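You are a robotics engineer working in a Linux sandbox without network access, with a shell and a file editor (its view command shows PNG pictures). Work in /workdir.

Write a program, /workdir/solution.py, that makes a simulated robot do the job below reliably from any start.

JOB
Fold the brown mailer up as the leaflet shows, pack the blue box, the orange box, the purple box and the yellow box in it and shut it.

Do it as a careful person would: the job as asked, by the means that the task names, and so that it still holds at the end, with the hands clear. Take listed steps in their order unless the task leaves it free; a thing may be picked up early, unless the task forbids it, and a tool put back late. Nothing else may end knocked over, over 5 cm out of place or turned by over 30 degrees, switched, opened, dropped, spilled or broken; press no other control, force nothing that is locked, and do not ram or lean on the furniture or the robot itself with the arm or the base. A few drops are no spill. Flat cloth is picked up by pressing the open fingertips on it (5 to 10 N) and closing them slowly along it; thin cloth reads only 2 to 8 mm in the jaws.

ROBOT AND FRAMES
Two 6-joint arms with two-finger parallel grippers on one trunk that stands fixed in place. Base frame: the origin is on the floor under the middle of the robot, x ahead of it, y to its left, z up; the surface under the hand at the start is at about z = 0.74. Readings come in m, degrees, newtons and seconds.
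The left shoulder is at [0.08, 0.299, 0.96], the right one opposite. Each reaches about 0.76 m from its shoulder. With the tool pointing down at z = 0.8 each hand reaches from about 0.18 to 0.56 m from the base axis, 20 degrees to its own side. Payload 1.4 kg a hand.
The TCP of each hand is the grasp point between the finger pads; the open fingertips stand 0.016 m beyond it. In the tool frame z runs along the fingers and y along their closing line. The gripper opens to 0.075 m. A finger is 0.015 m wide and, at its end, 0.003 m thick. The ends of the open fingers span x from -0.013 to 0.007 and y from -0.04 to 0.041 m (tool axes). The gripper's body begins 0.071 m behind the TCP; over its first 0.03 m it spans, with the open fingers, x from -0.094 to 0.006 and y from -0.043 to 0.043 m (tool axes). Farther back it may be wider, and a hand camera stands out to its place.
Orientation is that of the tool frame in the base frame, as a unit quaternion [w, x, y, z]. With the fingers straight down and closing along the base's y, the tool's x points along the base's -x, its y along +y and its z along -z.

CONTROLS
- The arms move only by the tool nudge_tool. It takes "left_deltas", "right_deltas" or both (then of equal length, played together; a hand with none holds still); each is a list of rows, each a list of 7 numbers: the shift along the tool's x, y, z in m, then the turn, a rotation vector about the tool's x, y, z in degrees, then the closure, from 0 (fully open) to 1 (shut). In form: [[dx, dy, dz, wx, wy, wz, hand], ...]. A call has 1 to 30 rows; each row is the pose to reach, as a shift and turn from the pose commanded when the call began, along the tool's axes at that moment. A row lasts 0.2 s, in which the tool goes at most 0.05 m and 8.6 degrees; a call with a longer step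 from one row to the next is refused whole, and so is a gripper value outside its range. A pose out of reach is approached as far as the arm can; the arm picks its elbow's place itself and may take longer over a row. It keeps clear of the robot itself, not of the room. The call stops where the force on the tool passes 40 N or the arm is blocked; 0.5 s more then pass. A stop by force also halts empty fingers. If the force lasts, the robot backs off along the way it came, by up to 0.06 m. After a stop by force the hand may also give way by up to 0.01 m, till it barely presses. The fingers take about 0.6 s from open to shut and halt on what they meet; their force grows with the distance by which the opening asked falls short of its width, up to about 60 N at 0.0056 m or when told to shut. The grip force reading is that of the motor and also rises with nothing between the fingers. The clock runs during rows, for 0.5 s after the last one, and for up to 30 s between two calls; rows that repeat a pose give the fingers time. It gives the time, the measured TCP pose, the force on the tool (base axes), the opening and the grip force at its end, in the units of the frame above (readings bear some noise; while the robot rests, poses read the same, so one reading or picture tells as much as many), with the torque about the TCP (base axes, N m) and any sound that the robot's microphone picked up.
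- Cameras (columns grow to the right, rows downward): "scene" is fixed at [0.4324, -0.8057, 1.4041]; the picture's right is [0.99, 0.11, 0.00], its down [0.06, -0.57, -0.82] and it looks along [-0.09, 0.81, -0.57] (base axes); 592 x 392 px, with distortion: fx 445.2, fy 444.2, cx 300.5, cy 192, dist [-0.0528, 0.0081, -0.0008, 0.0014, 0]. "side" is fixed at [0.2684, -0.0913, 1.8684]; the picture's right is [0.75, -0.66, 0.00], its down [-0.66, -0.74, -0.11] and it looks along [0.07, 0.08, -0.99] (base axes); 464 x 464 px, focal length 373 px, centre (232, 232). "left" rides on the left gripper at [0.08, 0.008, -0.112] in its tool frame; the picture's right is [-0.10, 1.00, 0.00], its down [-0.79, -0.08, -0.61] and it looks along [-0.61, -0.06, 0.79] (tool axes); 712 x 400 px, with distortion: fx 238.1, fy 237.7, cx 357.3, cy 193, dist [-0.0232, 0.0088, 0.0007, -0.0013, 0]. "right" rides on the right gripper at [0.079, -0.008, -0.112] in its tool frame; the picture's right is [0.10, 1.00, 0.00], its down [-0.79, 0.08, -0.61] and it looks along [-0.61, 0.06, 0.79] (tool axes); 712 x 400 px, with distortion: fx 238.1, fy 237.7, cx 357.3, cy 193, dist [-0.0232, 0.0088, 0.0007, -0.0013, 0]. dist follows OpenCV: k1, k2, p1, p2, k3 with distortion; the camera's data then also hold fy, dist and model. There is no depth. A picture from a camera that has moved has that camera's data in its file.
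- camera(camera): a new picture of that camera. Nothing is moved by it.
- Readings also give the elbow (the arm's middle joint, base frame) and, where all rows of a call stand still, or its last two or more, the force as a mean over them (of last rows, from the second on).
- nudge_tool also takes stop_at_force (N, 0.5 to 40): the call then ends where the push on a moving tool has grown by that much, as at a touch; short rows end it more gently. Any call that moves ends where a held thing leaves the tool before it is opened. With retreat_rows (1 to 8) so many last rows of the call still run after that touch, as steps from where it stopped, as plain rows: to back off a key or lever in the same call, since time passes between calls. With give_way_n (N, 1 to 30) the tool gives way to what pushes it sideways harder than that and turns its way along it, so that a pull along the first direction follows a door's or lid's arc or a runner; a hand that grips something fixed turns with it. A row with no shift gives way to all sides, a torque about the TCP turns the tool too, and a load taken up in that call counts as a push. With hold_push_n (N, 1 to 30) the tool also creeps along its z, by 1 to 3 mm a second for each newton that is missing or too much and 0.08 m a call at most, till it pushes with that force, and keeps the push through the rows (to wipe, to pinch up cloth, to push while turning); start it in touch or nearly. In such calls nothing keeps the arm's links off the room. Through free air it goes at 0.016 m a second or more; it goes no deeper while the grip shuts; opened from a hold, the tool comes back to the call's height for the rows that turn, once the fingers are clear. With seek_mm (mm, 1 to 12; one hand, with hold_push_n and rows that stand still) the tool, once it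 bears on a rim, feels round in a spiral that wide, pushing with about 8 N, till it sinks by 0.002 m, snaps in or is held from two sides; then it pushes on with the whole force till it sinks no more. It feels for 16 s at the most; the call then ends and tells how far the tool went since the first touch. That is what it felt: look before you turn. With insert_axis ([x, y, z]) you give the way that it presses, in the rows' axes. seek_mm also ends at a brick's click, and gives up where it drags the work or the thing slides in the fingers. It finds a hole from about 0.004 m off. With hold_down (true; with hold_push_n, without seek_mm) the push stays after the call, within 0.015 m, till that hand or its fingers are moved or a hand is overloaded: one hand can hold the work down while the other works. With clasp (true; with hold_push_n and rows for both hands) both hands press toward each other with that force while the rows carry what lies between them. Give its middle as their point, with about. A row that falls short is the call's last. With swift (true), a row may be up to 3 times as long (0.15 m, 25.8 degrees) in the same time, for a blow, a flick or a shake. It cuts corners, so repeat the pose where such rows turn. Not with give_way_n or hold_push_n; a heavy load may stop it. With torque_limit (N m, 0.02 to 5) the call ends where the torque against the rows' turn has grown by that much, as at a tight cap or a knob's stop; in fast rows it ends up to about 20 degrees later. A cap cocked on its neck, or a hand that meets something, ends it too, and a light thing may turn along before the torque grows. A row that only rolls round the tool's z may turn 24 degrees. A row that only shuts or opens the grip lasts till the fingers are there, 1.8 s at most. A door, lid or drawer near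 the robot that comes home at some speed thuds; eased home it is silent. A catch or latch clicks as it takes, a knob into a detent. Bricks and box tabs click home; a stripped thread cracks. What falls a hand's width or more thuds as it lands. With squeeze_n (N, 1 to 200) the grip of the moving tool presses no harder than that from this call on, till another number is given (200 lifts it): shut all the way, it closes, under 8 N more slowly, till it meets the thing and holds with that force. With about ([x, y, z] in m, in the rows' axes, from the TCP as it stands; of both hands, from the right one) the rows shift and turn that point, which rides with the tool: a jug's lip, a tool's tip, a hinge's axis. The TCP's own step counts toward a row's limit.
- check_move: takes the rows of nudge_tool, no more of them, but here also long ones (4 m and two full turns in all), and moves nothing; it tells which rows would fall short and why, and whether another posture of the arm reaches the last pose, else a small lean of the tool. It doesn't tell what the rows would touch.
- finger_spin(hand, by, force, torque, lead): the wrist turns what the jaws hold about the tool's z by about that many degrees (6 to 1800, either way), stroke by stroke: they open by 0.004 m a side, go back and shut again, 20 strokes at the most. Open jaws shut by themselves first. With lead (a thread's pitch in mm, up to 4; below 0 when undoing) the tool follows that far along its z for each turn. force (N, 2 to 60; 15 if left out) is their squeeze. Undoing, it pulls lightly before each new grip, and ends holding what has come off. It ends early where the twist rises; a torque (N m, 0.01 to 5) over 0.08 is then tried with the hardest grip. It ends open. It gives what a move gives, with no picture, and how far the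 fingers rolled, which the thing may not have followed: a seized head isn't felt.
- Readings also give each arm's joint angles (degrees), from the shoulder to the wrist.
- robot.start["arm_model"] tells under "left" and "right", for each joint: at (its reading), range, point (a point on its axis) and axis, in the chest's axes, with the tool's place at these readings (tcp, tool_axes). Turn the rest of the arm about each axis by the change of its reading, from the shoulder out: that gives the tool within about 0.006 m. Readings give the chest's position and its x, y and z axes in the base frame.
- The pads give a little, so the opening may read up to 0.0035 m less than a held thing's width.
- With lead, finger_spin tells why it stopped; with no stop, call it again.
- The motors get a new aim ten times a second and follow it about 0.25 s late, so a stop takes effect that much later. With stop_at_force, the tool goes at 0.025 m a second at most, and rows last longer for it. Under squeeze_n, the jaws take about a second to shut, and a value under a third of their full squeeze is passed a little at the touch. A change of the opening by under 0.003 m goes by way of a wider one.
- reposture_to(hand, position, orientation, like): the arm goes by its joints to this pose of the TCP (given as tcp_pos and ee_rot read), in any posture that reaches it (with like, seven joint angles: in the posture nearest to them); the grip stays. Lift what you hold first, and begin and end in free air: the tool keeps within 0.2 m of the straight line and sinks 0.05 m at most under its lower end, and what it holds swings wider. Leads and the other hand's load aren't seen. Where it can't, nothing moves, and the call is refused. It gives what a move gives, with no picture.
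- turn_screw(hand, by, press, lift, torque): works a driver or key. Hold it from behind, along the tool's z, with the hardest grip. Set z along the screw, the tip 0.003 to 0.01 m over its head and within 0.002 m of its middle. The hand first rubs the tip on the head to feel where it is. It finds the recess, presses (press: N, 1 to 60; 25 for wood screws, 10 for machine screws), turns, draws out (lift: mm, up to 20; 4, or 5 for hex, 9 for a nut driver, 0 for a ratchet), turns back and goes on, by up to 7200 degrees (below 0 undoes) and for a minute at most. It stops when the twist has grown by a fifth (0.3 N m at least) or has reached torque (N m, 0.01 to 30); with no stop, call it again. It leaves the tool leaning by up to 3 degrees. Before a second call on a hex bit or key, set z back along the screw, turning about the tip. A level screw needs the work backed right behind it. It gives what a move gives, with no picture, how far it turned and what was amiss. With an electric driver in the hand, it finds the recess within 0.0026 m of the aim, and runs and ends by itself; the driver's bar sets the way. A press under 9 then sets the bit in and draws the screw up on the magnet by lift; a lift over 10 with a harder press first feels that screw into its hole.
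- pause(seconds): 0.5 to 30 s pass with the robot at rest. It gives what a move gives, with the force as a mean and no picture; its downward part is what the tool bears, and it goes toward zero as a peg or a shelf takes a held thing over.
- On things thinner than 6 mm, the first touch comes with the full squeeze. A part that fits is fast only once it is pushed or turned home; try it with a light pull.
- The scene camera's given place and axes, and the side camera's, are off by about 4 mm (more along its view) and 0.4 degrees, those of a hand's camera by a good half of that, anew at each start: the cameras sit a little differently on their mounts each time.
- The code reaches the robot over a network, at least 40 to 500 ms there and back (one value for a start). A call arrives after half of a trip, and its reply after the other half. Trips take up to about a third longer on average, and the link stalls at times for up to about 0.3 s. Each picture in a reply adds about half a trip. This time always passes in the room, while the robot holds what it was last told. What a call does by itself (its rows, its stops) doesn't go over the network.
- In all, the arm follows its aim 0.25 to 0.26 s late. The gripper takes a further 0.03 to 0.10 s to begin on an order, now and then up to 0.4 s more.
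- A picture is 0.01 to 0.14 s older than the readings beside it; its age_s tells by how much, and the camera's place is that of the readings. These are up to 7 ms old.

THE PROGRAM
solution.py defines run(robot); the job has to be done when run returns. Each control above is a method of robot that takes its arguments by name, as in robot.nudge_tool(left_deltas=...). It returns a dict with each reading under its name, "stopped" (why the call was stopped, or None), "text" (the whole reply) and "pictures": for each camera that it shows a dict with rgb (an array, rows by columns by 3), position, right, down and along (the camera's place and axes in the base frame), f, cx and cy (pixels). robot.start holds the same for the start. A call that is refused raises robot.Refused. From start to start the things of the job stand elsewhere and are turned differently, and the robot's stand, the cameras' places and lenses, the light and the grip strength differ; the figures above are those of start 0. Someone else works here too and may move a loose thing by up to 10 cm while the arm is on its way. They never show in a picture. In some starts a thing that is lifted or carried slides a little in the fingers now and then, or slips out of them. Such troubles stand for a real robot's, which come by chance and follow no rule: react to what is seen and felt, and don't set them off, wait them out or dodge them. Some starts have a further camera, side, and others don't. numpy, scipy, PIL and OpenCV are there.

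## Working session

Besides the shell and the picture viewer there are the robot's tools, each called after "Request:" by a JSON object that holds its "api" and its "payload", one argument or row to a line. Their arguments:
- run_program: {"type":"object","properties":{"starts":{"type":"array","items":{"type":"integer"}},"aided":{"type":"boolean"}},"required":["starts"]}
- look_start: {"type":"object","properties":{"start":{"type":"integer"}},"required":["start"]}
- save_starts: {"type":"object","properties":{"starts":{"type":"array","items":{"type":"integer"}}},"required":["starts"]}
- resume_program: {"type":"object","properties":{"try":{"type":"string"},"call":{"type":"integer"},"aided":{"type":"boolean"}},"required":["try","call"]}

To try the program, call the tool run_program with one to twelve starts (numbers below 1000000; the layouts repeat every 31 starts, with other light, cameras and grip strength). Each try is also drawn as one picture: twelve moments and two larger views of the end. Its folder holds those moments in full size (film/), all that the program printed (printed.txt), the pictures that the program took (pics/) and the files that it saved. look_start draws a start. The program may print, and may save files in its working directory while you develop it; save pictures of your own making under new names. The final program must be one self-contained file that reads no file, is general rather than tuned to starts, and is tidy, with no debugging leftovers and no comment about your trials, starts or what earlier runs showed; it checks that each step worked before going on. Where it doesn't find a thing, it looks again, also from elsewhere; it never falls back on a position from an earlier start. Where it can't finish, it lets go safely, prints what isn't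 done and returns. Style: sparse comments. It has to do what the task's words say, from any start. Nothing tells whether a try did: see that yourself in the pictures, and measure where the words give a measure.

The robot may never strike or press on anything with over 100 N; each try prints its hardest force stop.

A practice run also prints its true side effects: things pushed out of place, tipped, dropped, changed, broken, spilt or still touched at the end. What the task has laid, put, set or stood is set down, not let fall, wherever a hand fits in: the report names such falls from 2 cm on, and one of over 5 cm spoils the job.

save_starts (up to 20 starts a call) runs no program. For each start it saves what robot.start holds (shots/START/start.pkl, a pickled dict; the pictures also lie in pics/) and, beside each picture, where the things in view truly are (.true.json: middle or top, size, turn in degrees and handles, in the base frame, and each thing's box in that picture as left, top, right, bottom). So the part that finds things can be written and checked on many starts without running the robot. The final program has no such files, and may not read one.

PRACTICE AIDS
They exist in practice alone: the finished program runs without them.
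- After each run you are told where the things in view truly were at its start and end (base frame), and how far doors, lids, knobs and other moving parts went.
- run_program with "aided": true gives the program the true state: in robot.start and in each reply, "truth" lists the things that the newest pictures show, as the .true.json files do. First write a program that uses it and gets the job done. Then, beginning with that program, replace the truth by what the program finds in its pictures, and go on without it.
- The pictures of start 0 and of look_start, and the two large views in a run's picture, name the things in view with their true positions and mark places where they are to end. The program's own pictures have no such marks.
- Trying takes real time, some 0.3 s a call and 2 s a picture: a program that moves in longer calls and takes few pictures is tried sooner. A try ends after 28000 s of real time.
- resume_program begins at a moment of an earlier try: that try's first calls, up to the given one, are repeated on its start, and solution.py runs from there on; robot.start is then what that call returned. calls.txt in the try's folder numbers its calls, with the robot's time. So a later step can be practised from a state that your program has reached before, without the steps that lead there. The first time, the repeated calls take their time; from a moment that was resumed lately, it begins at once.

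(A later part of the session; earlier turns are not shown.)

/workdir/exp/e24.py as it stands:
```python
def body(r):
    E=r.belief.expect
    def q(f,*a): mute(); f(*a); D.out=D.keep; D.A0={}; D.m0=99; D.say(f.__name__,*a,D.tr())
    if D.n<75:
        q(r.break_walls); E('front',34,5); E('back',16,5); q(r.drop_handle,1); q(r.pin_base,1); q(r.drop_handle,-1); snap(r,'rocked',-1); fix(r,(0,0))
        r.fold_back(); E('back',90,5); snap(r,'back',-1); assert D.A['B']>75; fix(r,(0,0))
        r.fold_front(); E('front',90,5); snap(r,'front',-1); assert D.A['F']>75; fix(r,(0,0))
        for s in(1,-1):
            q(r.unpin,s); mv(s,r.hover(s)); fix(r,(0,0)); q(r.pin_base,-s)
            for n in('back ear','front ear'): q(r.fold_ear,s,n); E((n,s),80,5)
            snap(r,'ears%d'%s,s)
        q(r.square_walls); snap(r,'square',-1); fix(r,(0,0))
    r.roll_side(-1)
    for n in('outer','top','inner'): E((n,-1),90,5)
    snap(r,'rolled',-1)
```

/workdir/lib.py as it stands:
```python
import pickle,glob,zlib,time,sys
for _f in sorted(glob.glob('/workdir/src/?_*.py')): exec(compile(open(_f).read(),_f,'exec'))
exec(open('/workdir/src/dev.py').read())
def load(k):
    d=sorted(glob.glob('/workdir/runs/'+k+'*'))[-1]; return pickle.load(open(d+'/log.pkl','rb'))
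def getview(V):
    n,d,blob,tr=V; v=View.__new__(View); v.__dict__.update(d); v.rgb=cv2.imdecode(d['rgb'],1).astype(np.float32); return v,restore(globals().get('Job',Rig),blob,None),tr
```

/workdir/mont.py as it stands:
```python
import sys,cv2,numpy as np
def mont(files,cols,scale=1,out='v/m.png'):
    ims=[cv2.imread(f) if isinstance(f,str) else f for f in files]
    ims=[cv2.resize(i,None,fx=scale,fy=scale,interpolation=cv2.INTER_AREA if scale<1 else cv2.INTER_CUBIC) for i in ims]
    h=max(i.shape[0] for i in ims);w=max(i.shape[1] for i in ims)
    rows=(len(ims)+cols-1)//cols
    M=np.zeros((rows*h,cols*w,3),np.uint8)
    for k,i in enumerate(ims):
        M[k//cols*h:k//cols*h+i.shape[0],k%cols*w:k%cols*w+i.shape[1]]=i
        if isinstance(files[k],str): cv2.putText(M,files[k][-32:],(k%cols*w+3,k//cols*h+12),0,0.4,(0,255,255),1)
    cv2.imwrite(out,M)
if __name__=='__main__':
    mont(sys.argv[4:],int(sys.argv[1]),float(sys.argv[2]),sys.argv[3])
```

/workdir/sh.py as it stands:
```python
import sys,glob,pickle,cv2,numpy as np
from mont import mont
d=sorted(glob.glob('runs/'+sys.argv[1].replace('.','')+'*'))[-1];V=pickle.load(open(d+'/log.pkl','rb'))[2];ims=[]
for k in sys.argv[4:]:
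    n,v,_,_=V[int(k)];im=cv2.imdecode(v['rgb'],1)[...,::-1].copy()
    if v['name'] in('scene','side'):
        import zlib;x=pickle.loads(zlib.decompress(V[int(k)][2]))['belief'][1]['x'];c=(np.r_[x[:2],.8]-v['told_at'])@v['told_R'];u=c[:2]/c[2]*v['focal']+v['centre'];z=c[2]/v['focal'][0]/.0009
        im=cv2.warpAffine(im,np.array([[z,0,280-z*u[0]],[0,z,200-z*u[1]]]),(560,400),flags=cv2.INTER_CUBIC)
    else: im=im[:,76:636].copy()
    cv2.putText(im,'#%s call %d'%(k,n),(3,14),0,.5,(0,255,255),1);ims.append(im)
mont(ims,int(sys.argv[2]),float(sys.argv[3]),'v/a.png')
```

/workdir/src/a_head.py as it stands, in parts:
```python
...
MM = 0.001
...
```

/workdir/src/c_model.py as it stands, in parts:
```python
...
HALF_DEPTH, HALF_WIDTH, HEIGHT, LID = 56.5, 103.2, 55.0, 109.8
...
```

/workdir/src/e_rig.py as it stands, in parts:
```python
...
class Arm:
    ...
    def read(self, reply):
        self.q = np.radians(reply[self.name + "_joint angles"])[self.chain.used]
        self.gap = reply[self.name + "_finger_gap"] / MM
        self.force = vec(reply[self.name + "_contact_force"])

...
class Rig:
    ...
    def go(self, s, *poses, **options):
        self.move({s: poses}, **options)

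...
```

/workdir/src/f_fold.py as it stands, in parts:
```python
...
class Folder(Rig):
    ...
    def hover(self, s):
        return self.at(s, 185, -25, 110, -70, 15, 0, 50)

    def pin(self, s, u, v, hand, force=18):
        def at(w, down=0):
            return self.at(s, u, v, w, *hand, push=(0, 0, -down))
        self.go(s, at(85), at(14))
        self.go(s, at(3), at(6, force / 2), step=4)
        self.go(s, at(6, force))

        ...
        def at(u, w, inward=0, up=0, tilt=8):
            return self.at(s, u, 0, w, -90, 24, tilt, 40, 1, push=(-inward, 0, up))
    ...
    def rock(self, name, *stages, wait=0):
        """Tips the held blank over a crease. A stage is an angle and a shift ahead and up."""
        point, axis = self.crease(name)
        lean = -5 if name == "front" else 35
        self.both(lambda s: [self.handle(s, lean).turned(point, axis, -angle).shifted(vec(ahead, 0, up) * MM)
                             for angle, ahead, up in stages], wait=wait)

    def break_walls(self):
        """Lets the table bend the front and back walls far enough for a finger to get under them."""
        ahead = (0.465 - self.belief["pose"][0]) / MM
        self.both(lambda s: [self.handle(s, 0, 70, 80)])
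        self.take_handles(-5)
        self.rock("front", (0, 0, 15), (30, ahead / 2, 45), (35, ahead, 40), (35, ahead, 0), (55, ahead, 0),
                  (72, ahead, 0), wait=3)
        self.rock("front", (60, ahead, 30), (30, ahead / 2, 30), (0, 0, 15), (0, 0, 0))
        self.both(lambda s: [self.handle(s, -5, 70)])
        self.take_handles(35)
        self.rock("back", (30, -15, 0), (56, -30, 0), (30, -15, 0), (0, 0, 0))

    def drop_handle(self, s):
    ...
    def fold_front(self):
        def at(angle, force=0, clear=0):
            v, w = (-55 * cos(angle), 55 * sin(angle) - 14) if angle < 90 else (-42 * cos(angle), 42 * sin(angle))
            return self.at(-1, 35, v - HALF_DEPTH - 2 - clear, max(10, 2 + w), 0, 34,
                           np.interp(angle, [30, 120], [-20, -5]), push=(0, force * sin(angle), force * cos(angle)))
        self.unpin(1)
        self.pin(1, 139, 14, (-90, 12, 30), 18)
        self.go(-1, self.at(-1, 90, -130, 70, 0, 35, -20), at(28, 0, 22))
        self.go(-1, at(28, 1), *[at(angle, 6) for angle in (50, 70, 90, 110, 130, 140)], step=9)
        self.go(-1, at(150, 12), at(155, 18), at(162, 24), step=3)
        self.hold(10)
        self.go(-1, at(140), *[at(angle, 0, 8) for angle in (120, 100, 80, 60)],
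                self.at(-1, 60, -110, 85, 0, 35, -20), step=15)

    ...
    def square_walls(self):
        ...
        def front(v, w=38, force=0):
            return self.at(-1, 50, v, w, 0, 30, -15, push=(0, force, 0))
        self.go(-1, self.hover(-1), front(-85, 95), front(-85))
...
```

```bash
cd /workdir && cat src/dev.py build.py dry.py lg fm; ls runs | tail -30; ls exp
```

```text
import pickle, time, base64, traceback, zlib
np.set_printoptions(precision=1, suppress=True, linewidth=220)
SHORT = {'front wall':'F','back wall':'B','lid':'L','tuck flap':'T'}
for _s in ('left','right'):
    for _a,_b in (('front ear','fe'),('back ear','be'),('outer wall','o'),('wall top','t'),('inner wall','i'),('lid wing','w')): SHORT[_s+' '+_a]=_s[0]+_b
KNOWN=('time_s','tcp_pos','ee_rot','contact_force','wrist_torque','finger_gap','finger_force','joint angles','elbow','chest','joints allow')
FING={}
class Dev:
    def __init__(s, robot):
        s.r=robot; s.start=robot.start; s.Refused=robot.Refused; s.n=0; s.log=[]; s.marks={}; s.rig=None; s.out=open('dev.txt','w'); s.truth=robot.start.get('truth',[]); s.views=[]; s.t0=time.time(); s.T={}; s.m0=99; s.A0={}; s.keep=s.out
        s.take(robot.start)
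    def take(s,r):
        s.truth=r.get('truth',[])
        for t in s.truth: s.T[t['name']]=t
        s.A={SHORT[t['name'][13:]]:t['now'] for t in s.truth if 'now' in t}
        M=s.T.get('brown mailer')
        if M and M['tilt']<4:
            ev=turn(Z,M['yaw'])[:,1]
            for t in s.truth:
                k=SHORT.get(t['name'][13:],'')
                if k[1:] in('fe','be','w'):
                    a=vec(t['axis'])*(1 if k[0]=='l' else -1); g=np.degrees(np.arctan2(a[2],a@ev))
                    s.A.setdefault({'fe':'F','be':'B','w':'BL'}[k[1:]],((-g if k[1]=='f' else g)+60)%360-60)
    def say(s,*a): print(' '.join(map(str,a)).replace('-0 ','0 ').replace('-0)','0)'),file=s.out,flush=True)
    def tr(s):
        ch={k:v for k,v in sorted(s.A.items()) if abs(v-s.A0.get(k,0))>1.5}; s.A0.update(ch); o=' '.join('%s%.0f'%kv for kv in ch.items())
        for t in s.truth:
            if t['name']=='brown mailer' and s.rig is not None:
                m=np.r_[s.rig.local(vec(t['centre'])),wrap(t['yaw']-np.degrees(s.rig.belief['pose'][2]))]
                if abs(m-getattr(s,'m0',99)).max()>1.6: s.m0=m; o='M(%.0f %.0f %.0f y%.0f)%s '%(*m,' tilt%s'%t['tilt'] if t.get('tilt') else '')+o
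        return o
    def __getattr__(s,name):
        f=getattr(s.r,name)
        def call(**kw):
            r=f(**kw); s.n+=1; s.take(r)
            s.log.append((s.n,name,kw,{k:v for k,v in r.items() if k!='pictures'},{k:(a.sent,a.aim) for k,a in s.rig.arm.items()},s.rig.belief.x.copy()))
            if name=='nudge_tool':
                o='%d'%s.n
                for k,a in s.rig.arm.items():
                    a.read(r)
                    if a.name+'_deltas' in kw:
                        P=a.pose(); k2=FING.get(k,0)*-k; g=s.rig.local(a.goal.p+k2*a.goal.R[:,1]*a.goal.gap/2*MM); p=s.rig.local(P.p+k2*P.R[:,1]*P.gap/2*MM); F=s.rig.local(a.force*MM)-s.rig.local(0*X)
                        o+=' %s(%.0f %.0f %.1f)e(%.0f %.0f %.0f)F(%.0f %.0f %.0f)g%.0f'%(a.name[0].upper(),*p,*(p-g),*F,a.gap)
                o+=''.join(' MISS%.0f'%(a.miss*1000) for a in s.rig.arm.values() if a.name+'_deltas' in kw and a.miss>.002)
                ex=[l for l in r['text'].split('\n') if not any(k in l.split(':')[0] for k in KNOWN+('mean force',))]
                s.say(o,s.tr(),*ex)
            return r
        return call
    def mark(s,name):
        s.marks[name]=(s.n,dump(s.rig)); s.say('== mark',name,s.n,'real %.0f'%(time.time()-s.t0))
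def plain(o):
    if isinstance(o,(Belief,Chain,Arm,Pose)): return ('@'+type(o).__name__,plain({k:v for k,v in o.__dict__.items() if not(isinstance(o,Arm) and k in('belief','chain'))}))
    if isinstance(o,dict): return {k:plain(v) for k,v in o.items()}
    return o
def unplain(o):
    if isinstance(o,tuple) and o and isinstance(o[0],str) and o[0][0]=='@':
        c=globals()[o[0][1:]]; x=c.__new__(c); x.__dict__.update(unplain(o[1])); return x
    if isinstance(o,dict): return {k:unplain(v) for k,v in o.items()}
    return o
def dump(rig): return zlib.compress(pickle.dumps(plain({k:v for k,v in rig.__dict__.items() if k not in('robot','heard')})))
def restore(cls,blob,robot):
    rig=cls.__new__(cls); rig.__dict__.update(unplain(pickle.loads(zlib.decompress(blob)))); rig.robot=robot; rig.heard=''
    for a in rig.arm.values(): a.belief=rig.belief; a.chain=rig.belief.chains[a.name]
    return rig
def nm(n): return {'front':'F','back':'B','lid':'L','flap':'T'}.get(n,n) if isinstance(n,str) else 'lr'[n[1]>0]+''.join(w[0] for w in n[0].split())
def est(B): return ' '.join('%s%.0f(%.0f)'%(nm(n),B.angle(n),B.spread(n)) for n in NAMES if abs(B.angle(n))>1)
_view=Rig.view
def view(self,name,picture=None):
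    v=_view(self,name,picture); d=dict(v.__dict__); d['rgb']=cv2.imencode('.png',v.rgb.astype(np.uint8))[1]
    D.views.append((D.n,d,dump(self),D.truth)); D.say('   pic#%d'%(len(D.views)-1),v.name,D.tr()); return v
Rig.view=view
_at=Rig.at
def at(self,s,u,v,w,camera,lean=0,tilt=0,gap=0,finger=0,push=(0,0,0)):
    FING[s]=finger; return _at(self,s,u,v,w,camera,lean,tilt,gap,finger,push)
Rig.at=at
def dev_run(robot,cls,body,state=None):
    global D
    D=Dev(robot)
    if state: D.n,blob=pickle.loads(base64.b64decode(state)); D.rig=restore(cls,blob,D)
    else: D.rig=cls(D)
    try: body(D.rig)
    except Exception as e: D.out=D.keep; D.say('EXC',repr(e),[(f.name,f.lineno) for f in traceback.extract_tb(e.__traceback__)][1:])
    D.mark('end'); pickle.dump((D.log,D.marks,D.views),open('log.pkl','wb'))
import sys,glob,pickle,base64
exp=sys.argv[1]
src=''.join(open(f).read() for f in sorted(glob.glob('src/?_*.py')))
if exp=='final':
    open('solution.py','w').write(src.rstrip()+'\n');sys.exit()
state=None
if len(sys.argv)>2:
    d=glob.glob('runs/'+sys.argv[2]+'*')[0];m=pickle.load(open(d+'/log.pkl','rb'))[1][sys.argv[3]];state=base64.b64encode(pickle.dumps(m)).decode();print(d,'call',m[0])
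src+=open('src/dev.py').read()+open('exp/common.py').read()+open(f'exp/{exp}.py').read()+f'\ndef run(robot):\n    dev_run(robot,globals().get("Job",Rig),body,{state!r})\n'
compile(src,'solution.py','exec');open('solution.py','w').write(src)
"""dry.py exp [x y yaw] : kinematic dry run of exp body"""
from lib import *
from scipy.spatial import cKDTree
import io
def cyl(a,b,r,n=10,d=.012):
    a,b=vec(a),vec(b);z=unit(b-a);x=unit(np.cross(z,[.3,.5,.81]));y=np.cross(z,x);t=np.linspace(0,2*np.pi,n,endpoint=False)
    ring=np.outer(np.cos(t),x)+np.outer(np.sin(t),y)
    return np.vstack([a+(b-a)*k+r*ring for k in np.linspace(0,1,int(np.linalg.norm(b-a)/d)+2)]+[a+.5*r*ring,b+.5*r*ring])
def hand_pts(gap,s):
    F=[]
    for d in np.arange(0,78,4.):
        lo=-8-.66*d; th=3+.25*d
        for x in np.linspace(lo,7,int((7-lo)/5)+1):
            for k in(-1,1): F+=[(x,k*gap/2,-d),(x,k*(gap/2+th),-d)]
    Bd=[(x,y,z) for x in np.linspace(-94,6,11) for y in np.linspace(-43,43,9) for z in(-87,-101)]
    o=np.vstack([vec(Bd)*MM,cyl((-.044,0,-.1),(-.044,0,-.21),.03),cyl((-.02,0,-.128),(.088,-s*.008,-.128),.013,6,.008)])
    return vec(F)*MM,o
def arm_pts(ch,q,gap,s):
    p,R,ax,pt=ch.fk(q);F,H=hand_pts(gap,s)
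    A=np.vstack([cyl(pt[4]+.01*ax[4],pt[4]-.06*ax[4],.031),cyl(pt[3]-.035*ax[3],pt[3]+.035*ax[3],.033),cyl(pt[3],pt[4]-.03*ax[4],.03),cyl(pt[2],pt[3],.033),cyl(pt[2]-.04*ax[2],pt[2]+.04*ax[2],.04)])
    return F@R.T+p,H@R.T+p,A,cyl(pt[1],pt[2],.035)
def boxd(P,lo,hi): return np.linalg.norm(np.maximum(0,np.maximum(vec(lo)-P,P-vec(hi))),axis=1).min()
import os; VERB=os.environ.get('F')
CO,_v,_u=np.nonzero(MASKS[:,::3,::3]); CP=np.c_[_u*3-300,_v*3-300,0*_u+1.5]*MM
class Fake:
    Refused=RuntimeError
    def __init__(s,n=16):
        s.start=pickle.load(open(f'shots/{n}/start.pkl','rb')); s.rep=dict(s.start); s.n=0; s.T={}; s.A=__import__('collections').defaultdict(lambda:90); s.frames=[]; s.quiet=False; s.out=s.keep=None
    def say(s,*a):
        if not s.quiet: print(*a)
    def mark(s,n): s.say('== mark',n)
    def tr(s): return ''
    def pause(s,**k): return s.rep
    def nudge_tool(s,**kw):
        s.n+=1; r=s.rig; bad=[]; arms={}
        for k,a in r.arm.items():
            rows=kw.get(a.name+'_deltas')
            if rows:
                d=np.diff(np.vstack([np.zeros(7),rows]),axis=0)
                Rs=[np.eye(3)]+[expm(np.radians(w[3:6])) for w in rows]
                if np.linalg.norm(d[:,:3],axis=1).max()>.05 or max(np.linalg.norm(logm(u.T@v)) for u,v in zip(Rs,Rs[1:]))>.15: bad.append('LONGROW')
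                m=max(a.trace,key=lambda t:t[1])
                if m[1]>.001: bad.append('%s MISS %.0f q%s'%(a.name,m[1]*1000,np.degrees(m[0]).round()))
                lim=min(min((t[0]-a.chain.low).min(),(a.chain.high-t[0]).min()) for t in a.trace)
                if lim<.06 and m[1]<=.001: bad.append('%s LIMIT'%a.name)
                ld=np.degrees(a.chain.yielding(a.aim,a.goal.push))
                ld=abs(np.degrees(a.lead(a.goal.push))).max()/(abs(ld).max()+1e-9)
                if 0<ld<.93: bad.append('LEAD%.2f'%ld)
                arms[k]=a.trace; a.trace=[]
                s.rep[a.name+'_joint angles']=np.insert(np.degrees(a.aim),2,0); s.rep[a.name+'_finger_gap']=a.goal.gap*MM
        n=max(map(len,arms.values())); da=dc=dt=9; touch={}; tree=cKDTree(r.belief.shape().place(CO,CP))
        for i in sorted(set(list(range(0,n,3))+[n-1])):
            P={k:arm_pts(a.chain,*( (arms[k][i][0],arms[k][i][2]) if k in arms else (a.sent,a.goal.gap)),k) for k,a in r.arm.items()}
            da=min(da,cKDTree(np.vstack(P[1])).query(np.vstack(P[-1]),distance_upper_bound=.06)[0].min())
            for k in arms:
                dc=min(dc,boxd(np.vstack(P[k][:3]),(-.08,-.44,.80),(.168,.44,.85))); P[k]=arm_pts(r.arm[k].chain,arms[k][i][3],arms[k][i][2],k)
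                for j,lim in((0,.003),(1,.012),(2,.015)):
                    d,ix=tree.query(P[k][j],distance_upper_bound=lim)
                    for o in set(CO[ix[d<lim]]):
                        if j or VERB: key='LR'[k>0]+'fha'[j]+':'+nm(NAMES[o]); touch[key]=min(touch.get(key,9),d[d<lim][CO[ix[d<lim]]==o].min())
                dt=min(dt,np.vstack(P[k][1:3])[:,2].min()-TABLE)
        if da<.035: bad.append('arms %.0f'%(da*1000))
        if dc<.035: bad.append('chest %.0f'%(dc*1000))
        if dt<.015: bad.append('table %.0f'%(dt*1000))
        bad+=['%s %.0f'%(k,v*1000) for k,v in touch.items()]
        s.frames.append((P,r.belief.x.copy()))
        if bad:
            fr=[f for f in traceback.extract_stack() if f.name not in('move','mv','mv2','nudge_tool','go','both')][-1]
            s.warn=getattr(s,'warn',0)+1
            if s.warn<40: print(s.n,'%s:%d'%(fr.name,fr.lineno),*bad)
        s.rep.update(text='',stopped=None); return s.rep
def _rows(self,poses,f=Arm.rows):
    self.trace=[];sv=self.solve
    def solve(pose,seed):
        q,m=sv(pose,seed); self.trace.append((q+self.chain.yielding(q,pose.push),m,pose.gap,q)); return q,m
    self.solve=solve; o=f(self,poses); del self.solve; return o
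Arm.rows=_rows
def draw(r,calls,out='v/a.png'):
    from mont import mont
    ims=[]
    for c in calls:
        P,x=r.robot.frames[c-1]; r.belief.x=x; sh=r.belief.shape()
        L=lambda p:(p-vec(*x[:2],TABLE))@expm(Z*x[2])/MM
        for i,j,oy in((0,1,270),(0,2,370),(1,2,370)):
            im=np.full((400,500,3),255,np.uint8); px=lambda p:np.round(L(p)[:,[i,j]]*[1,-1]+[250,oy]).astype(np.int32)
            for k,col in((-1,(200,100,0)),(1,(0,0,200))):
                for u,v in px(np.vstack(P[k])): cv2.circle(im,(int(u),int(v)),1,col,-1)
            for n,o in enumerate(OUTLINE): cv2.polylines(im,[px(sh.place(n,np.c_[o,0*o[:,0]+1.5]*MM))],True,(0,120,0),1,cv2.LINE_AA)
            cv2.putText(im,str(c),(3,14),0,.5,(0,0,0)); ims.append(im)
    mont(ims,3,.8,out)
def make(x=.38,y=0,yaw=-90):
    global D
    D=Fake(); r=D.rig=globals().get('Job',Rig)(D); r.belief.x[:3]=(x,y,np.radians(yaw))
    r.look=lambda *a,**k:200; r.view=lambda *a:None
    for s,a in r.arm.items():
        a.q=a.solve(r.at(s,170,0,100,-45,20),a.q)[0]; D.rep[a.name+'_joint angles']=np.insert(np.degrees(a.q),2,0); a.adopt()
    return r
if __name__=='__main__':
    for f in('common',sys.argv[1]): exec(compile(open(f'exp/{f}.py').read(),f,'exec'))
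    calib=loud=lambda *a:0
    r=make(*map(float,sys.argv[2:5])); body(r); print(D.n,'calls')
    if sys.argv[5:]: draw(r,list(map(int,sys.argv[5:])))
#!/bin/bash
d=$(ls -d runs/${1}* | tail -1); cut -c1-${2:-190} $d/dev.txt
#!/bin/bash
d=$(ls -d runs/${1}* | tail -1); python3 -c "
import cv2;im=cv2.imread('$d/film.png');cv2.imwrite('v/a.png',im[${2:-0}:${3:-600}])"
021_start23
022_start23
023_start23
024_start16
025_start16
026_start16
027_start16
028_start16
029_start16
030_start16
031_start16
032_start16
033_start16
034_start16
035_start16
036_start16
037_start16
038_start16
039_start16
040_start16
041_start16
042_start16
043_start16
044_start16
045_start16
046_start16
047_start16
048_start16
049_start16
050_start16
common.py
e1.py
e10.py
e11.py
e12.py
e13.py
e14.py
e15.py
e16.py
e17.py
e18.py
e19.py
e2.py
e20.py
e21.py
e22.py
e23.py
e24.py
e3.py
e4.py
e5.py
e6.py
e7.py
e8.py
e9.py
```

View /workdir/start0/pics/000_scene.png

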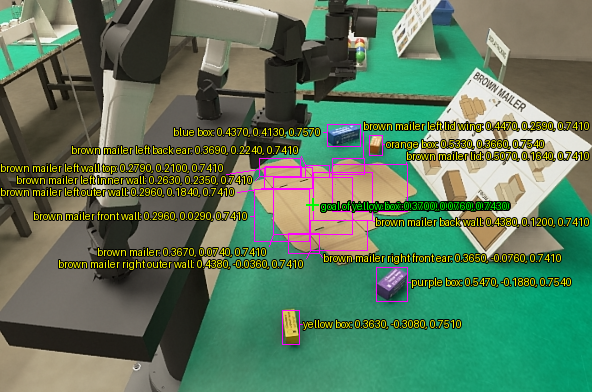

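```bash
cd /workdir && python3 - <<'E'
import re
p='src/f_fold.py';s=open(p).read()
s=s.replace('''        self.rock("back", (30, -15, 0), (56, -30, 0), (30, -15, 0), (0, 0, 0))
''','''        self.rock("back", (30, -15, 0), (56, -30, 0), (30, -15, 0), (0, 0, 0), (0, 30, 0))
        self.belief.x[0] += 30 * MM
''')
s=s.replace("return self.at(-1, 50, v, w, 0, 30, -15, push=(0, force, 0))","return self.at(-1, 70, v, w, 0, 30, -15, push=(0, force, 0))")
open(p,'w').write(s)
E
python3 dry.py e24 .38 -0.039 -90
```

```text
break_walls 
drop_handle 1 
pin_base 1 
drop_handle -1 
== mark rocked
14 fold_back:96 Lh:lw 4
15 fold_back:97 Lh:lw 6
22 fold_back:102 LEAD0.78
== mark back
30 fold_front:113 chest 30
== mark front
unpin 1 
39 pin:17 LEAD0.88
pin_base -1 
41 fold_ear:131 Rh:rw 7
42 fold_ear:133 Rh:rw 7
fold_ear 1 back ear 
fold_ear 1 front ear 
== mark ears1
unpin -1 
49 pin:15 Ra:T 12
50 pin:16 Ra:T 9
51 pin:17 Ra:T 9
pin_base 1 
53 fold_ear:131 Lh:lw 5
54 fold_ear:133 Lh:lw 7
fold_ear -1 back ear 
fold_ear -1 front ear 
== mark ears-1
square_walls 
== mark square
== mark rolled
80 calls
```

```bash
cd /workdir && sed -i 's/(0, 0, 0), (0, 30, 0))/(0, 0, 0), (0, 23, 0))/; s/self.belief.x\[0\] += 30 \* MM/self.belief.x[0] += 23 * MM/' src/f_fold.py && python3 build.py e24 050 inners
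```

```text
runs/050_start16 call 73
```

Request:
{"api": "resume_program", "payload": {
  "try": "050_start16",
  "call": 73,
  "aided": true
}}

```text
start 16: the program ran to its end; ended at 285 s after 45 calls; force stops 0; side effects: sm box right side is still touched; picture: runs/051_start16/film.png
truly, at the start (base frame, m): brown mailer middle [0.4, -0.049, 0.741], turned -89.0 degrees; blue box middle [0.457, 0.328, 0.757], turned 102.0 degrees; brown mailer inside top [0.404, -0.049, 0.743], turned -89.0 degrees; orange box middle [0.673, 0.11, 0.754], turned -122.0 degrees; purple box middle [0.667, -0.241, 0.754], turned -167.0 degrees; yellow box middle [0.552, -0.227, 0.751], turned 33.0 degrees; brown mailer right front ear middle [0.32, -0.175, 0.741], turned to -0.0 degrees (shut 90.0, open 0.0); brown mailer right outer wall middle [0.402, -0.18, 0.741], turned to 0.0 degrees (shut 90.0, open 0.0); brown mailer right wall top middle [0.403, -0.211, 0.741], turned to 0.0 degrees (shut 90.0, open 0.0); brown mailer front wall middle [0.316, -0.05, 0.741], turned to -0.0 degrees (shut 90.0, open 0.0); brown mailer right inner wall middle [0.403, -0.241, 0.741], turned to 0.0 degrees (shut 90.0, open 0.0); brown mailer right back ear middle [0.485, -0.172, 0.741], turned to 0.0 degrees (shut 90.0, open 0.0); brown mailer back wall middle [0.484, -0.047, 0.741], turned to -0.0 degrees (shut 90.0, open 0.0); brown mailer left front ear middle [0.315, 0.074, 0.741], turned to -0.0 degrees (shut 90.0, open 0.0); brown mailer left outer wall middle [0.398, 0.082, 0.741], turned to -0.0 degrees (shut 90.0, open 0.0); brown mailer right lid wing middle [0.57, -0.158, 0.741], turned to 0.0 degrees (shut 90.0, open 0.0)
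truly, at the end (base frame, m): brown mailer middle [0.437, -0.04, 0.741], turned -98.0 degrees; blue box middle [0.457, 0.328, 0.757], turned 103.0 degrees; brown mailer inside top [0.441, -0.04, 0.743], turned -98.0 degrees; orange box middle [0.679, 0.102, 0.754], turned -107.0 degrees; purple box middle [0.667, -0.241, 0.754], turned -167.0 degrees; yellow box middle [0.552, -0.227, 0.751], turned 33.0 degrees; brown mailer right outer wall middle [0.419, -0.169, 0.741], turned to -0.1 degrees (shut 90.0, open 0.0); brown mailer right wall top middle [0.414, -0.199, 0.744], turned to 49.0 degrees (shut 90.0, open 0.0); brown mailer right inner wall middle [0.412, -0.215, 0.769], turned to 7.9 degrees (shut 90.0, open 0.0); brown mailer right back ear middle [0.489, -0.166, 0.77], turned to -44.2 degrees (shut 90.0, open 0.0); brown mailer right front ear middle [0.35, -0.153, 0.764], turned to 0.2 degrees (shut 90.0, open 0.0); brown mailer right lid wing middle [0.459, -0.156, 0.851], turned to 0.3 degrees (shut 90.0, open 0.0); brown mailer left front ear middle [0.385, 0.094, 0.764], turned to 0.9 degrees (shut 90.0, open 0.0); brown mailer left inner wall middle [0.461, 0.134, 0.771], turned to 8.5 degrees (shut 90.0, open 0.0); brown mailer left lid wing middle [0.49, 0.066, 0.851], turned to 0.9 degrees (shut 90.0, open 0.0); brown mailer left wall top middle [0.459, 0.119, 0.744], turned to 53.4 degrees (shut 90.0, open 0.0)
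truly, parts that move: brown mailer right front ear turns from 90 (shut) to 0 (open) degrees: -0 at the start, -0 to 0.3 on the way, 0.2 at the end; brown mailer right outer wall turns from 90 (shut) to 0 (open) degrees: 0 at the start, -9.4 to 1.5 on the way, -0.1 at the end; brown mailer right wall top turns from 90 (shut) to 0 (open) degrees: 0 at the start, 0 to 100.2 on the way, 49 at the end; brown mailer front wall turns from 90 (shut) to 0 (open) degrees: -0 at the start, -0 to 100.9 on the way, 58.8 at the end; brown mailer right inner wall turns from 90 (shut) to 0 (open) degrees: 0 at the start, 0 to 18.3 on the way, 7.9 at the end; brown mailer right back ear turns from 90 (shut) to 0 (open) degrees: 0 at the start, -78.7 to 0.3 on the way, -44.2 at the end; brown mailer back wall turns from 90 (shut) to 0 (open) degrees: -0 at the start, -0 to 162.4 on the way, 98.5 at the end; brown mailer left front ear turns from 90 (shut) to 0 (open) degrees: -0 at the start, -0 to 1 on the way, 0.9 at the end
```

```bash
cd /workdir && ./lg 0 170
```

```text
break_walls M(-4 8 2 y1) B14 F34 li13 lt78 ri13 rt77
drop_handle 1 M(-4 8 2 y1) B14 F34 li13 lt78 ri10 rt56
pin_base 1 M(-4 8 1 y1) B15 F33 li13 lt77 rt56
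drop_handle -1 M(-4 8 1 y1) B15 F33 li9 lt54 rt56
86 L(-184 -25 108.1)e(1 0 -2)F(1 2 -1)g50 ri10
== mark rocked 89 real 51
90 L(-73 238 16.0)e(-9 6 2)F(-2 1 0)g0 M(0 0 1 y1) BL15
91 L(-73 195 117.7)e(-9 3 3)F(-2 -8 2)g0 M(2 2 1 y0) B47 BL50 L3
92 R(40 -11 83.6)e(1 0 -2)F(0 0 -2)g30 M(3 0 3 y0) tilt1 B44 BL48
93 R(141 -20 15.0)e(2 0 1)F(0 1 2)g0 
94 R(142 -22 2.8)e(3 -2 -3)F(-2 1 5)g0 M(4 -3 4 y0) tilt1 BL46 ri8 rt50
95 R(141 -22 3.2)e(2 -2 -3)F(-1 2 14)g0 
96 L(-62 6 87.6)e(2 -2 2)F(-1 4 0)g0 M(4 -4 2 y0) B122 BL128 L6
97 L(-62 20 38.8)e(2 1 10)F(-2 2 9)g0 B140 BL142 lbe-7 rbe-7
98 L(-55 13 33.3)e(9 0 16)F(0 6 21)g0 B149 BL151 lbe-27 rbe-27
100 L(-77 130 155.2)e(0 2 3)F(1 -7 1)g0 B99 BL101 L2 lbe-44 rbe-44
101 L(-185 141 149.1)e(0 -1 0)F(2 -9 0)g0 
102 L(-185 -25 108.5)e(0 0 -2)F(0 4 0)g50 
== mark back 105 real 111
106 R(136 -16 83.4)e(1 0 -3)F(0 0 -2)g0 M(0 0 2 y1) 
107 R(138 14 14.0)e(-1 0 0)F(0 0 2)g0 
108 R(139 11 1.2)e(0 -3 -5)F(-2 1 3)g0 
109 R(138 11 1.8)e(-1 -3 -4)F(-2 2 14)g0 
110 L(-36 -129 17.8)e(-1 0 4)F(-3 -1 1)g0 
111 L(-41 -27 24.2)e(-6 -1 -5)F(-2 -7 4)g0 M(0 22 1 y-8) F95
112 L(-50 -25 5.7)e(-15 -6 -9)F(-2 -12 24)g0 F101
114 L(-61 -110 83.8)e(-1 0 -1)F(3 3 -1)g0 F59
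115 L(-185 -26 110.4)e(0 -1 0)F(-1 -5 -1)g50 
== mark front 118 real 151
EXC AssertionError() [('body', 905)]
== mark end 118 real 151
```

```bash
cd /workdir && grep -n "front" runs/03[2-7]*/dev.txt | head -20; ls runs/037_start16; grep -n -A14 "def fold_front" runs/03[4-7]*/solution.py 2>/dev/null | cut -c1-200 | tail -32; grep -l "fold_front\|def front" exp/*
```

```text
runs/032_start16/dev.txt:28:== mark front 79 real 116
runs/033_start16/dev.txt:25:== mark front 87 real 100
runs/037_start16/dev.txt:23:== mark front 91 real 144
calls.txt
dev.txt
film
film.png
full.txt
log.pkl
pics
printed.txt
solution.py
runs/037_start16/solution.py:706:    def fold_front(self):
runs/037_start16/solution.py-707-        def at(angle, force=0, clear=0):
runs/037_start16/solution.py-708-            v, w = (-55 * cos(angle), 55 * sin(angle) - 14) if angle < 90 else (-42 * cos(angle), 42 * sin(angle))
runs/037_start16/solution.py-709-            return self.at(-1, -35, v - HALF_DEPTH - 2 - clear, max(10, 2 + w), 0, 34,
runs/037_start16/solution.py-710-                           np.interp(angle, [30, 120], [-20, -5]), push=(0, force * sin(angle), force * cos(angle)))
runs/037_start16/solution.py-711-        self.anchor(1, 26)
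runs/037_start16/solution.py-712-        self.go(-1, self.at(-1, 60, -130, 70, 0, 35, -20), at(28, 0, 22))
runs/037_start16/solution.py-713-        self.go(-1, at(28, 1), *[at(angle, 6) for angle in (50, 70, 90, 110, 130, 140)], step=9)
runs/037_start16/solution.py-714-        self.go(-1, at(150, 12), at(155, 18), at(162, 24), step=3)
runs/037_start16/solution.py-715-        self.hold(12)
runs/037_start16/solution.py-716-        self.go(-1, at(140), *[at(angle, 0, 8) for angle in (120, 100, 80, 60)],
runs/037_start16/solution.py-717-                self.at(-1, 60, -110, 85, 0, 35, -20), step=15)
runs/037_start16/solution.py-718-
runs/037_start16/solution.py-719-    def fold_ear(self, s, name):
runs/037_start16/solution.py-720-        def at(angle, force=0, up=0, out=0):
exp/e16.py
exp/e17.py
exp/e18.py
exp/e21.py
exp/e24.py
```

```bash
cd /workdir && python3 sh.py 051 3 0.6 6 7 8
```

```text
(no output)
```

View /workdir/v/a.png

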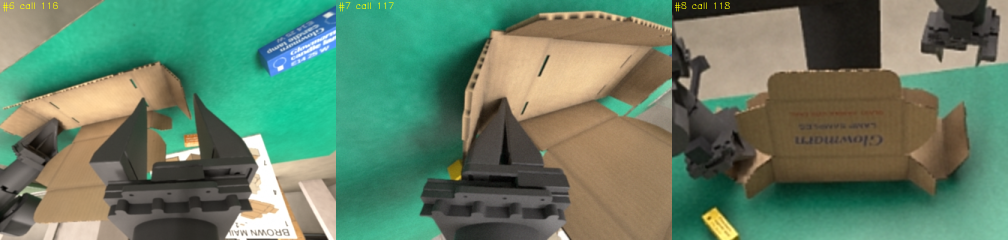

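```bash
cd /workdir && python3 - <<'E'
p='src/f_fold.py';s=open(p).read()
s=s.replace("self.at(-1, 35, v - HALF_DEPTH - 2 - clear, max(10, 2 + w), 0, 34,","self.at(-1, 30, v - HALF_DEPTH - 2 - clear, max(10, 2 + w), 0, 38,")
s=s.replace("self.pin(1, 139, 14, (-90, 12, 30), 18)","self.pin(1, 50, 24, (-90, 34, 12), 18)")
open(p,'w').write(s)
p='exp/e24.py';s=open(p).read()
s=s.replace("        r.fold_front();","    if D.n<106:\n        r.fold_front();")
open(p,'w').write(s)
E
python3 dry.py e24 .387 -0.039 -90 | grep -A8 "mark back"
```

```text
== mark back
27 pin:15 Rh:T 3 Rh:rw 3 Rh:L 3 Ra:T 11
28 pin:16 Rh:rw 3 Rh:L 3 Ra:T 7
29 pin:17 LEAD0.75 Rh:rw 3 Rh:L 3 Ra:T 8
30 fold_front:113 chest 30
== mark front
35 unpin:21 Rh:rw 3 Rh:L 3 Ra:T 8 Rh:T 3
unpin 1 
36 body:10 Rh:T 5
```

```bash
cd /workdir && python3 dry.py e24 .387 -0.039 -90 29 32 >/dev/null
```

```text
(no output)
```

View /workdir/v/a.png

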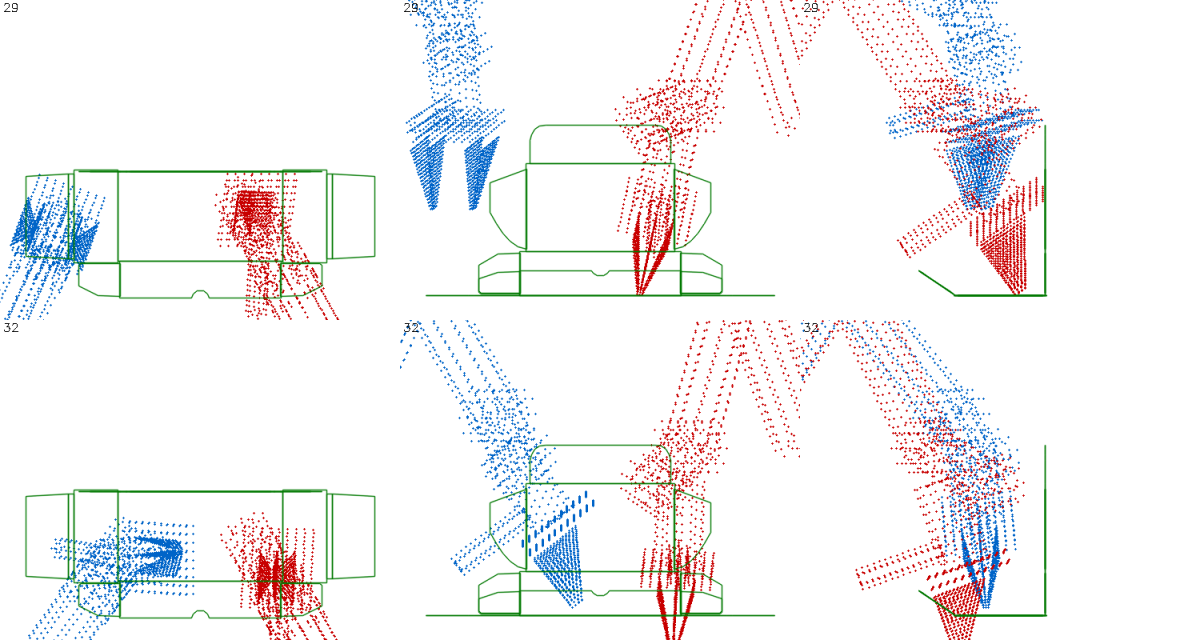

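```bash
cd /workdir && sed -i 's/self.pin(1, 50, 24, (-90, 34, 12), 18)/self.pin(1, 50, 23, (-90, 36, 12), 18)/' src/f_fold.py && python3 build.py e24 051 back
```

```text
runs/051_start16 call 105
```

Request:
{"api": "resume_program", "payload": {
  "try": "051_start16",
  "call": 105,
  "aided": true
}}

```text
start 16: the program ran to its end; ended at 250 s after 3 calls; force stops 0; side effects: sm box flap is still touched; picture: runs/052_start16/film.png
truly, at the start (base frame, m): brown mailer middle [0.4, -0.049, 0.741], turned -89.0 degrees; blue box middle [0.457, 0.328, 0.757], turned 102.0 degrees; brown mailer inside top [0.404, -0.049, 0.743], turned -89.0 degrees; orange box middle [0.673, 0.11, 0.754], turned -122.0 degrees; purple box middle [0.667, -0.241, 0.754], turned -167.0 degrees; yellow box middle [0.552, -0.227, 0.751], turned 33.0 degrees; brown mailer right front ear middle [0.32, -0.175, 0.741], turned to -0.0 degrees (shut 90.0, open 0.0); brown mailer right outer wall middle [0.402, -0.18, 0.741], turned to 0.0 degrees (shut 90.0, open 0.0); brown mailer right wall top middle [0.403, -0.211, 0.741], turned to 0.0 degrees (shut 90.0, open 0.0); brown mailer front wall middle [0.316, -0.05, 0.741], turned to -0.0 degrees (shut 90.0, open 0.0); brown mailer right inner wall middle [0.403, -0.241, 0.741], turned to 0.0 degrees (shut 90.0, open 0.0); brown mailer right back ear middle [0.485, -0.172, 0.741], turned to 0.0 degrees (shut 90.0, open 0.0); brown mailer back wall middle [0.484, -0.047, 0.741], turned to -0.0 degrees (shut 90.0, open 0.0); brown mailer left front ear middle [0.315, 0.074, 0.741], turned to -0.0 degrees (shut 90.0, open 0.0); brown mailer left outer wall middle [0.398, 0.082, 0.741], turned to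 -0.0 degrees (shut 90.0, open 0.0); brown mailer right lid wing middle [0.57, -0.158, 0.741], turned to 0.0 degrees (shut 90.0, open 0.0)
truly, at the end (base frame, m): brown mailer middle [0.444, -0.001, 0.741], turned -70.0 degrees; blue box middle [0.457, 0.328, 0.757], turned 103.0 degrees; brown mailer inside top [0.448, 0.0, 0.743], turned -70.0 degrees; orange box middle [0.679, 0.102, 0.754], turned -107.0 degrees; purple box middle [0.667, -0.241, 0.754], turned -167.0 degrees; yellow box middle [0.552, -0.227, 0.751], turned 33.0 degrees; brown mailer right lid wing middle [0.518, -0.094, 0.851], turned to 0.3 degrees (shut 90.0, open 0.0); brown mailer left lid wing middle [0.442, 0.117, 0.851], turned to 0.9 degrees (shut 90.0, open 0.0); brown mailer lid middle [0.48, 0.012, 0.85], turned to 2.9 degrees (shut 90.0, open 0.0); brown mailer right back ear middle [0.549, -0.089, 0.77], turned to -44.1 degrees (shut 90.0, open 0.0); brown mailer left inner wall middle [0.385, 0.163, 0.771], turned to 8.5 degrees (shut 90.0, open 0.0); brown mailer back wall middle [0.494, 0.016, 0.769], turned to 97.8 degrees (shut 90.0, open 0.0); brown mailer right outer wall middle [0.488, -0.125, 0.742], turned to 0.1 degrees (shut 90.0, open 0.0); brown mailer right inner wall middle [0.503, -0.168, 0.77], turned to 8.0 degrees (shut 90.0, open 0.0); brown mailer right wall top middle [0.498, -0.153, 0.744], turned to 50.3 degrees (shut 90.0, open 0.0); brown mailer left wall top middle [0.39, 0.15, 0.745], turned to 53.3 degrees (shut 90.0, open 0.0)
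truly, parts that move: brown mailer right front ear turns from 90 (shut) to 0 (open) degrees: -0 at the start, -0 to 0.3 on the way, 0.2 at the end; brown mailer right outer wall turns from 90 (shut) to 0 (open) degrees: 0 at the start, -9.4 to 1.5 on the way, 0.1 at the end; brown mailer right wall top turns from 90 (shut) to 0 (open) degrees: 0 at the start, 0 to 82.8 on the way, 50.3 at the end; brown mailer front wall turns from 90 (shut) to 0 (open) degrees: -0 at the start, -0 to 33.3 on the way, 33.1 at the end; brown mailer right inner wall turns from 90 (shut) to 0 (open) degrees: 0 at the start, 0 to 16.5 on the way, 8 at the end; brown mailer right back ear turns from 90 (shut) to 0 (open) degrees: 0 at the start, -78.7 to 0.3 on the way, -44.1 at the end; brown mailer back wall turns from 90 (shut) to 0 (open) degrees: -0 at the start, -0 to 162.4 on the way, 97.8 at the end; brown mailer left front ear turns from 90 (shut) to 0 (open) degrees: -0 at the start, -0 to 1 on the way, 0.9 at the end
```

```bash
cd /workdir && ./lg 0 170
```

```text
106 R(139 -20 83.7)e(0 0 -2)F(0 -1 -2)g0 M(4 -4 2 y1) B99 BL101 F33 li8 lt54 rbe-44 ri8 rt50
107 R(38 88 84.2)e(-12 65 70)F(7 -2 14)g0 M(-33 22 2 y17) B97 L3
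108 R(35 98 90.7)e(-15 75 85)F(1 0 1)g0 M(-34 26 2 y20)  stops so far: 1 stopped in row 10 (right hand): the arm was blocked (hand on something outside); the commanded po
EXC Failed('stopped in row 10 (right hand): the arm was blocked (hand on something outside); the commanded pose is now the measured one') [('body', 906), ('fold_front', 7
== mark end 108 real 10
```

```bash
cd /workdir && python3 - <<'E'
p='src/f_fold.py';s=open(p).read()
s=s.replace('''    def fold_front(self):''','''    def ease_lid(self, s=-1):
        """Tips the upright lid back a little, to make room for the wrists."""
        def at(u, v):
            return self.at(s, u, v, 135, -90, 25, 10)
        self.go(s, self.hover(s), at(150, -20), at(70, -10), at(70, 84), at(70, 20), self.hover(s), step=20)

    def fold_front(self):''')
open(p,'w').write(s)
p='exp/e24.py';s=open(p).read()
s=s.replace("        r.fold_front();","        r.ease_lid(); E('back',84,3); r.fold_front();")
open(p,'w').write(s)
E
python3 dry.py e24 .387 -0.039 -90 | grep -A30 "mark back" | grep '^[0-9]';  python3 build.py e24 051 back
```

```text
26 ease_lid:110 Lh:T 8
30 pin:17 LEAD0.73
31 fold_front:119 chest 30
40 pin:17 LEAD0.88
42 fold_ear:137 Rh:rw 8
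43 fold_ear:139 Rh:rw 8
54 fold_ear:137 Lh:lw 9
55 fold_ear:139 Lh:lw 8
81 calls
runs/051_start16 call 105
```

Request:
{"api": "resume_program", "payload": {
  "try": "051_start16",
  "call": 105,
  "aided": true
}}

```text
start 16: the program ran to its end; ended at 456 s after 76 calls; force stops 0; side effects: sm box is still touched; picture: runs/053_start16/film.png
truly, at the start (base frame, m): brown mailer middle [0.4, -0.049, 0.741], turned -89.0 degrees; blue box middle [0.457, 0.328, 0.757], turned 102.0 degrees; brown mailer inside top [0.404, -0.049, 0.743], turned -89.0 degrees; orange box middle [0.673, 0.11, 0.754], turned -122.0 degrees; purple box middle [0.667, -0.241, 0.754], turned -167.0 degrees; yellow box middle [0.552, -0.227, 0.751], turned 33.0 degrees; brown mailer right front ear middle [0.32, -0.175, 0.741], turned to -0.0 degrees (shut 90.0, open 0.0); brown mailer right outer wall middle [0.402, -0.18, 0.741], turned to 0.0 degrees (shut 90.0, open 0.0); brown mailer right wall top middle [0.403, -0.211, 0.741], turned to 0.0 degrees (shut 90.0, open 0.0); brown mailer front wall middle [0.316, -0.05, 0.741], turned to -0.0 degrees (shut 90.0, open 0.0); brown mailer right inner wall middle [0.403, -0.241, 0.741], turned to 0.0 degrees (shut 90.0, open 0.0); brown mailer right back ear middle [0.485, -0.172, 0.741], turned to 0.0 degrees (shut 90.0, open 0.0); brown mailer back wall middle [0.484, -0.047, 0.741], turned to -0.0 degrees (shut 90.0, open 0.0); brown mailer left front ear middle [0.315, 0.074, 0.741], turned to -0.0 degrees (shut 90.0, open 0.0); brown mailer left outer wall middle [0.398, 0.082, 0.741], turned to -0.0 degrees (shut 90.0, open 0.0); brown mailer right lid wing middle [0.57, -0.158, 0.741], turned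 to 0.0 degrees (shut 90.0, open 0.0)
truly, at the end (base frame, m): brown mailer middle [0.425, -0.041, 0.741], turned -96.0 degrees; blue box middle [0.457, 0.327, 0.757], turned 104.0 degrees; brown mailer inside top [0.429, -0.041, 0.743], turned -96.0 degrees; orange box middle [0.679, 0.102, 0.754], turned -107.0 degrees; purple box middle [0.667, -0.241, 0.754], turned -167.0 degrees; yellow box middle [0.552, -0.227, 0.751], turned 33.0 degrees; brown mailer front wall middle [0.365, -0.034, 0.768], turned to 81.4 degrees (shut 90.0, open 0.0); brown mailer back wall middle [0.481, -0.047, 0.769], turned to 90.4 degrees (shut 90.0, open 0.0); brown mailer right back ear middle [0.445, -0.148, 0.768], turned to 81.1 degrees (shut 90.0, open 0.0); brown mailer left inner wall middle [0.443, 0.123, 0.775], turned to 9.7 degrees (shut 90.0, open 0.0); brown mailer right front ear middle [0.353, -0.158, 0.768], turned to 4.4 degrees (shut 90.0, open 0.0); brown mailer right outer wall middle [0.411, -0.171, 0.742], turned to 0.5 degrees (shut 90.0, open 0.0); brown mailer lid middle [0.48, -0.047, 0.851], turned to 0.3 degrees (shut 90.0, open 0.0); brown mailer left lid wing middle [0.492, 0.064, 0.853], turned to 0.3 degrees (shut 90.0, open 0.0); brown mailer left front ear middle [0.38, 0.089, 0.768], turned to 2.6 degrees (shut 90.0, open 0.0); brown mailer left wall top middle [0.442, 0.118, 0.746], turned to 69.4 degrees (shut 90.0, open 0.0)
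truly, parts that move: brown mailer right front ear turns from 90 (shut) to 0 (open) degrees: -0 at the start, -76.6 to 22.8 on the way, 4.4 at the end; brown mailer right outer wall turns from 90 (shut) to 0 (open) degrees: 0 at the start, -1.5 to 0.7 on the way, 0.5 at the end; brown mailer right wall top turns from 90 (shut) to 0 (open) degrees: 0 at the start, 0 to 50.3 on the way, 50.3 at the end; brown mailer front wall turns from 90 (shut) to 0 (open) degrees: -0 at the start, -0 to 160.3 on the way, 81.4 at the end; brown mailer right inner wall turns from 90 (shut) to 0 (open) degrees: 0 at the start, 0 to 8 on the way, 8 at the end; brown mailer right back ear turns from 90 (shut) to 0 (open) degrees: 0 at the start, -44.5 to 139.5 on the way, 81.1 at the end; brown mailer back wall turns from 90 (shut) to 0 (open) degrees: -0 at the start, -0 to 92.4 on the way, 90.4 at the end; brown mailer left front ear turns from 90 (shut) to 0 (open) degrees: -0 at the start, -76.6 to 24.7 on the way, 2.6 at the end
```

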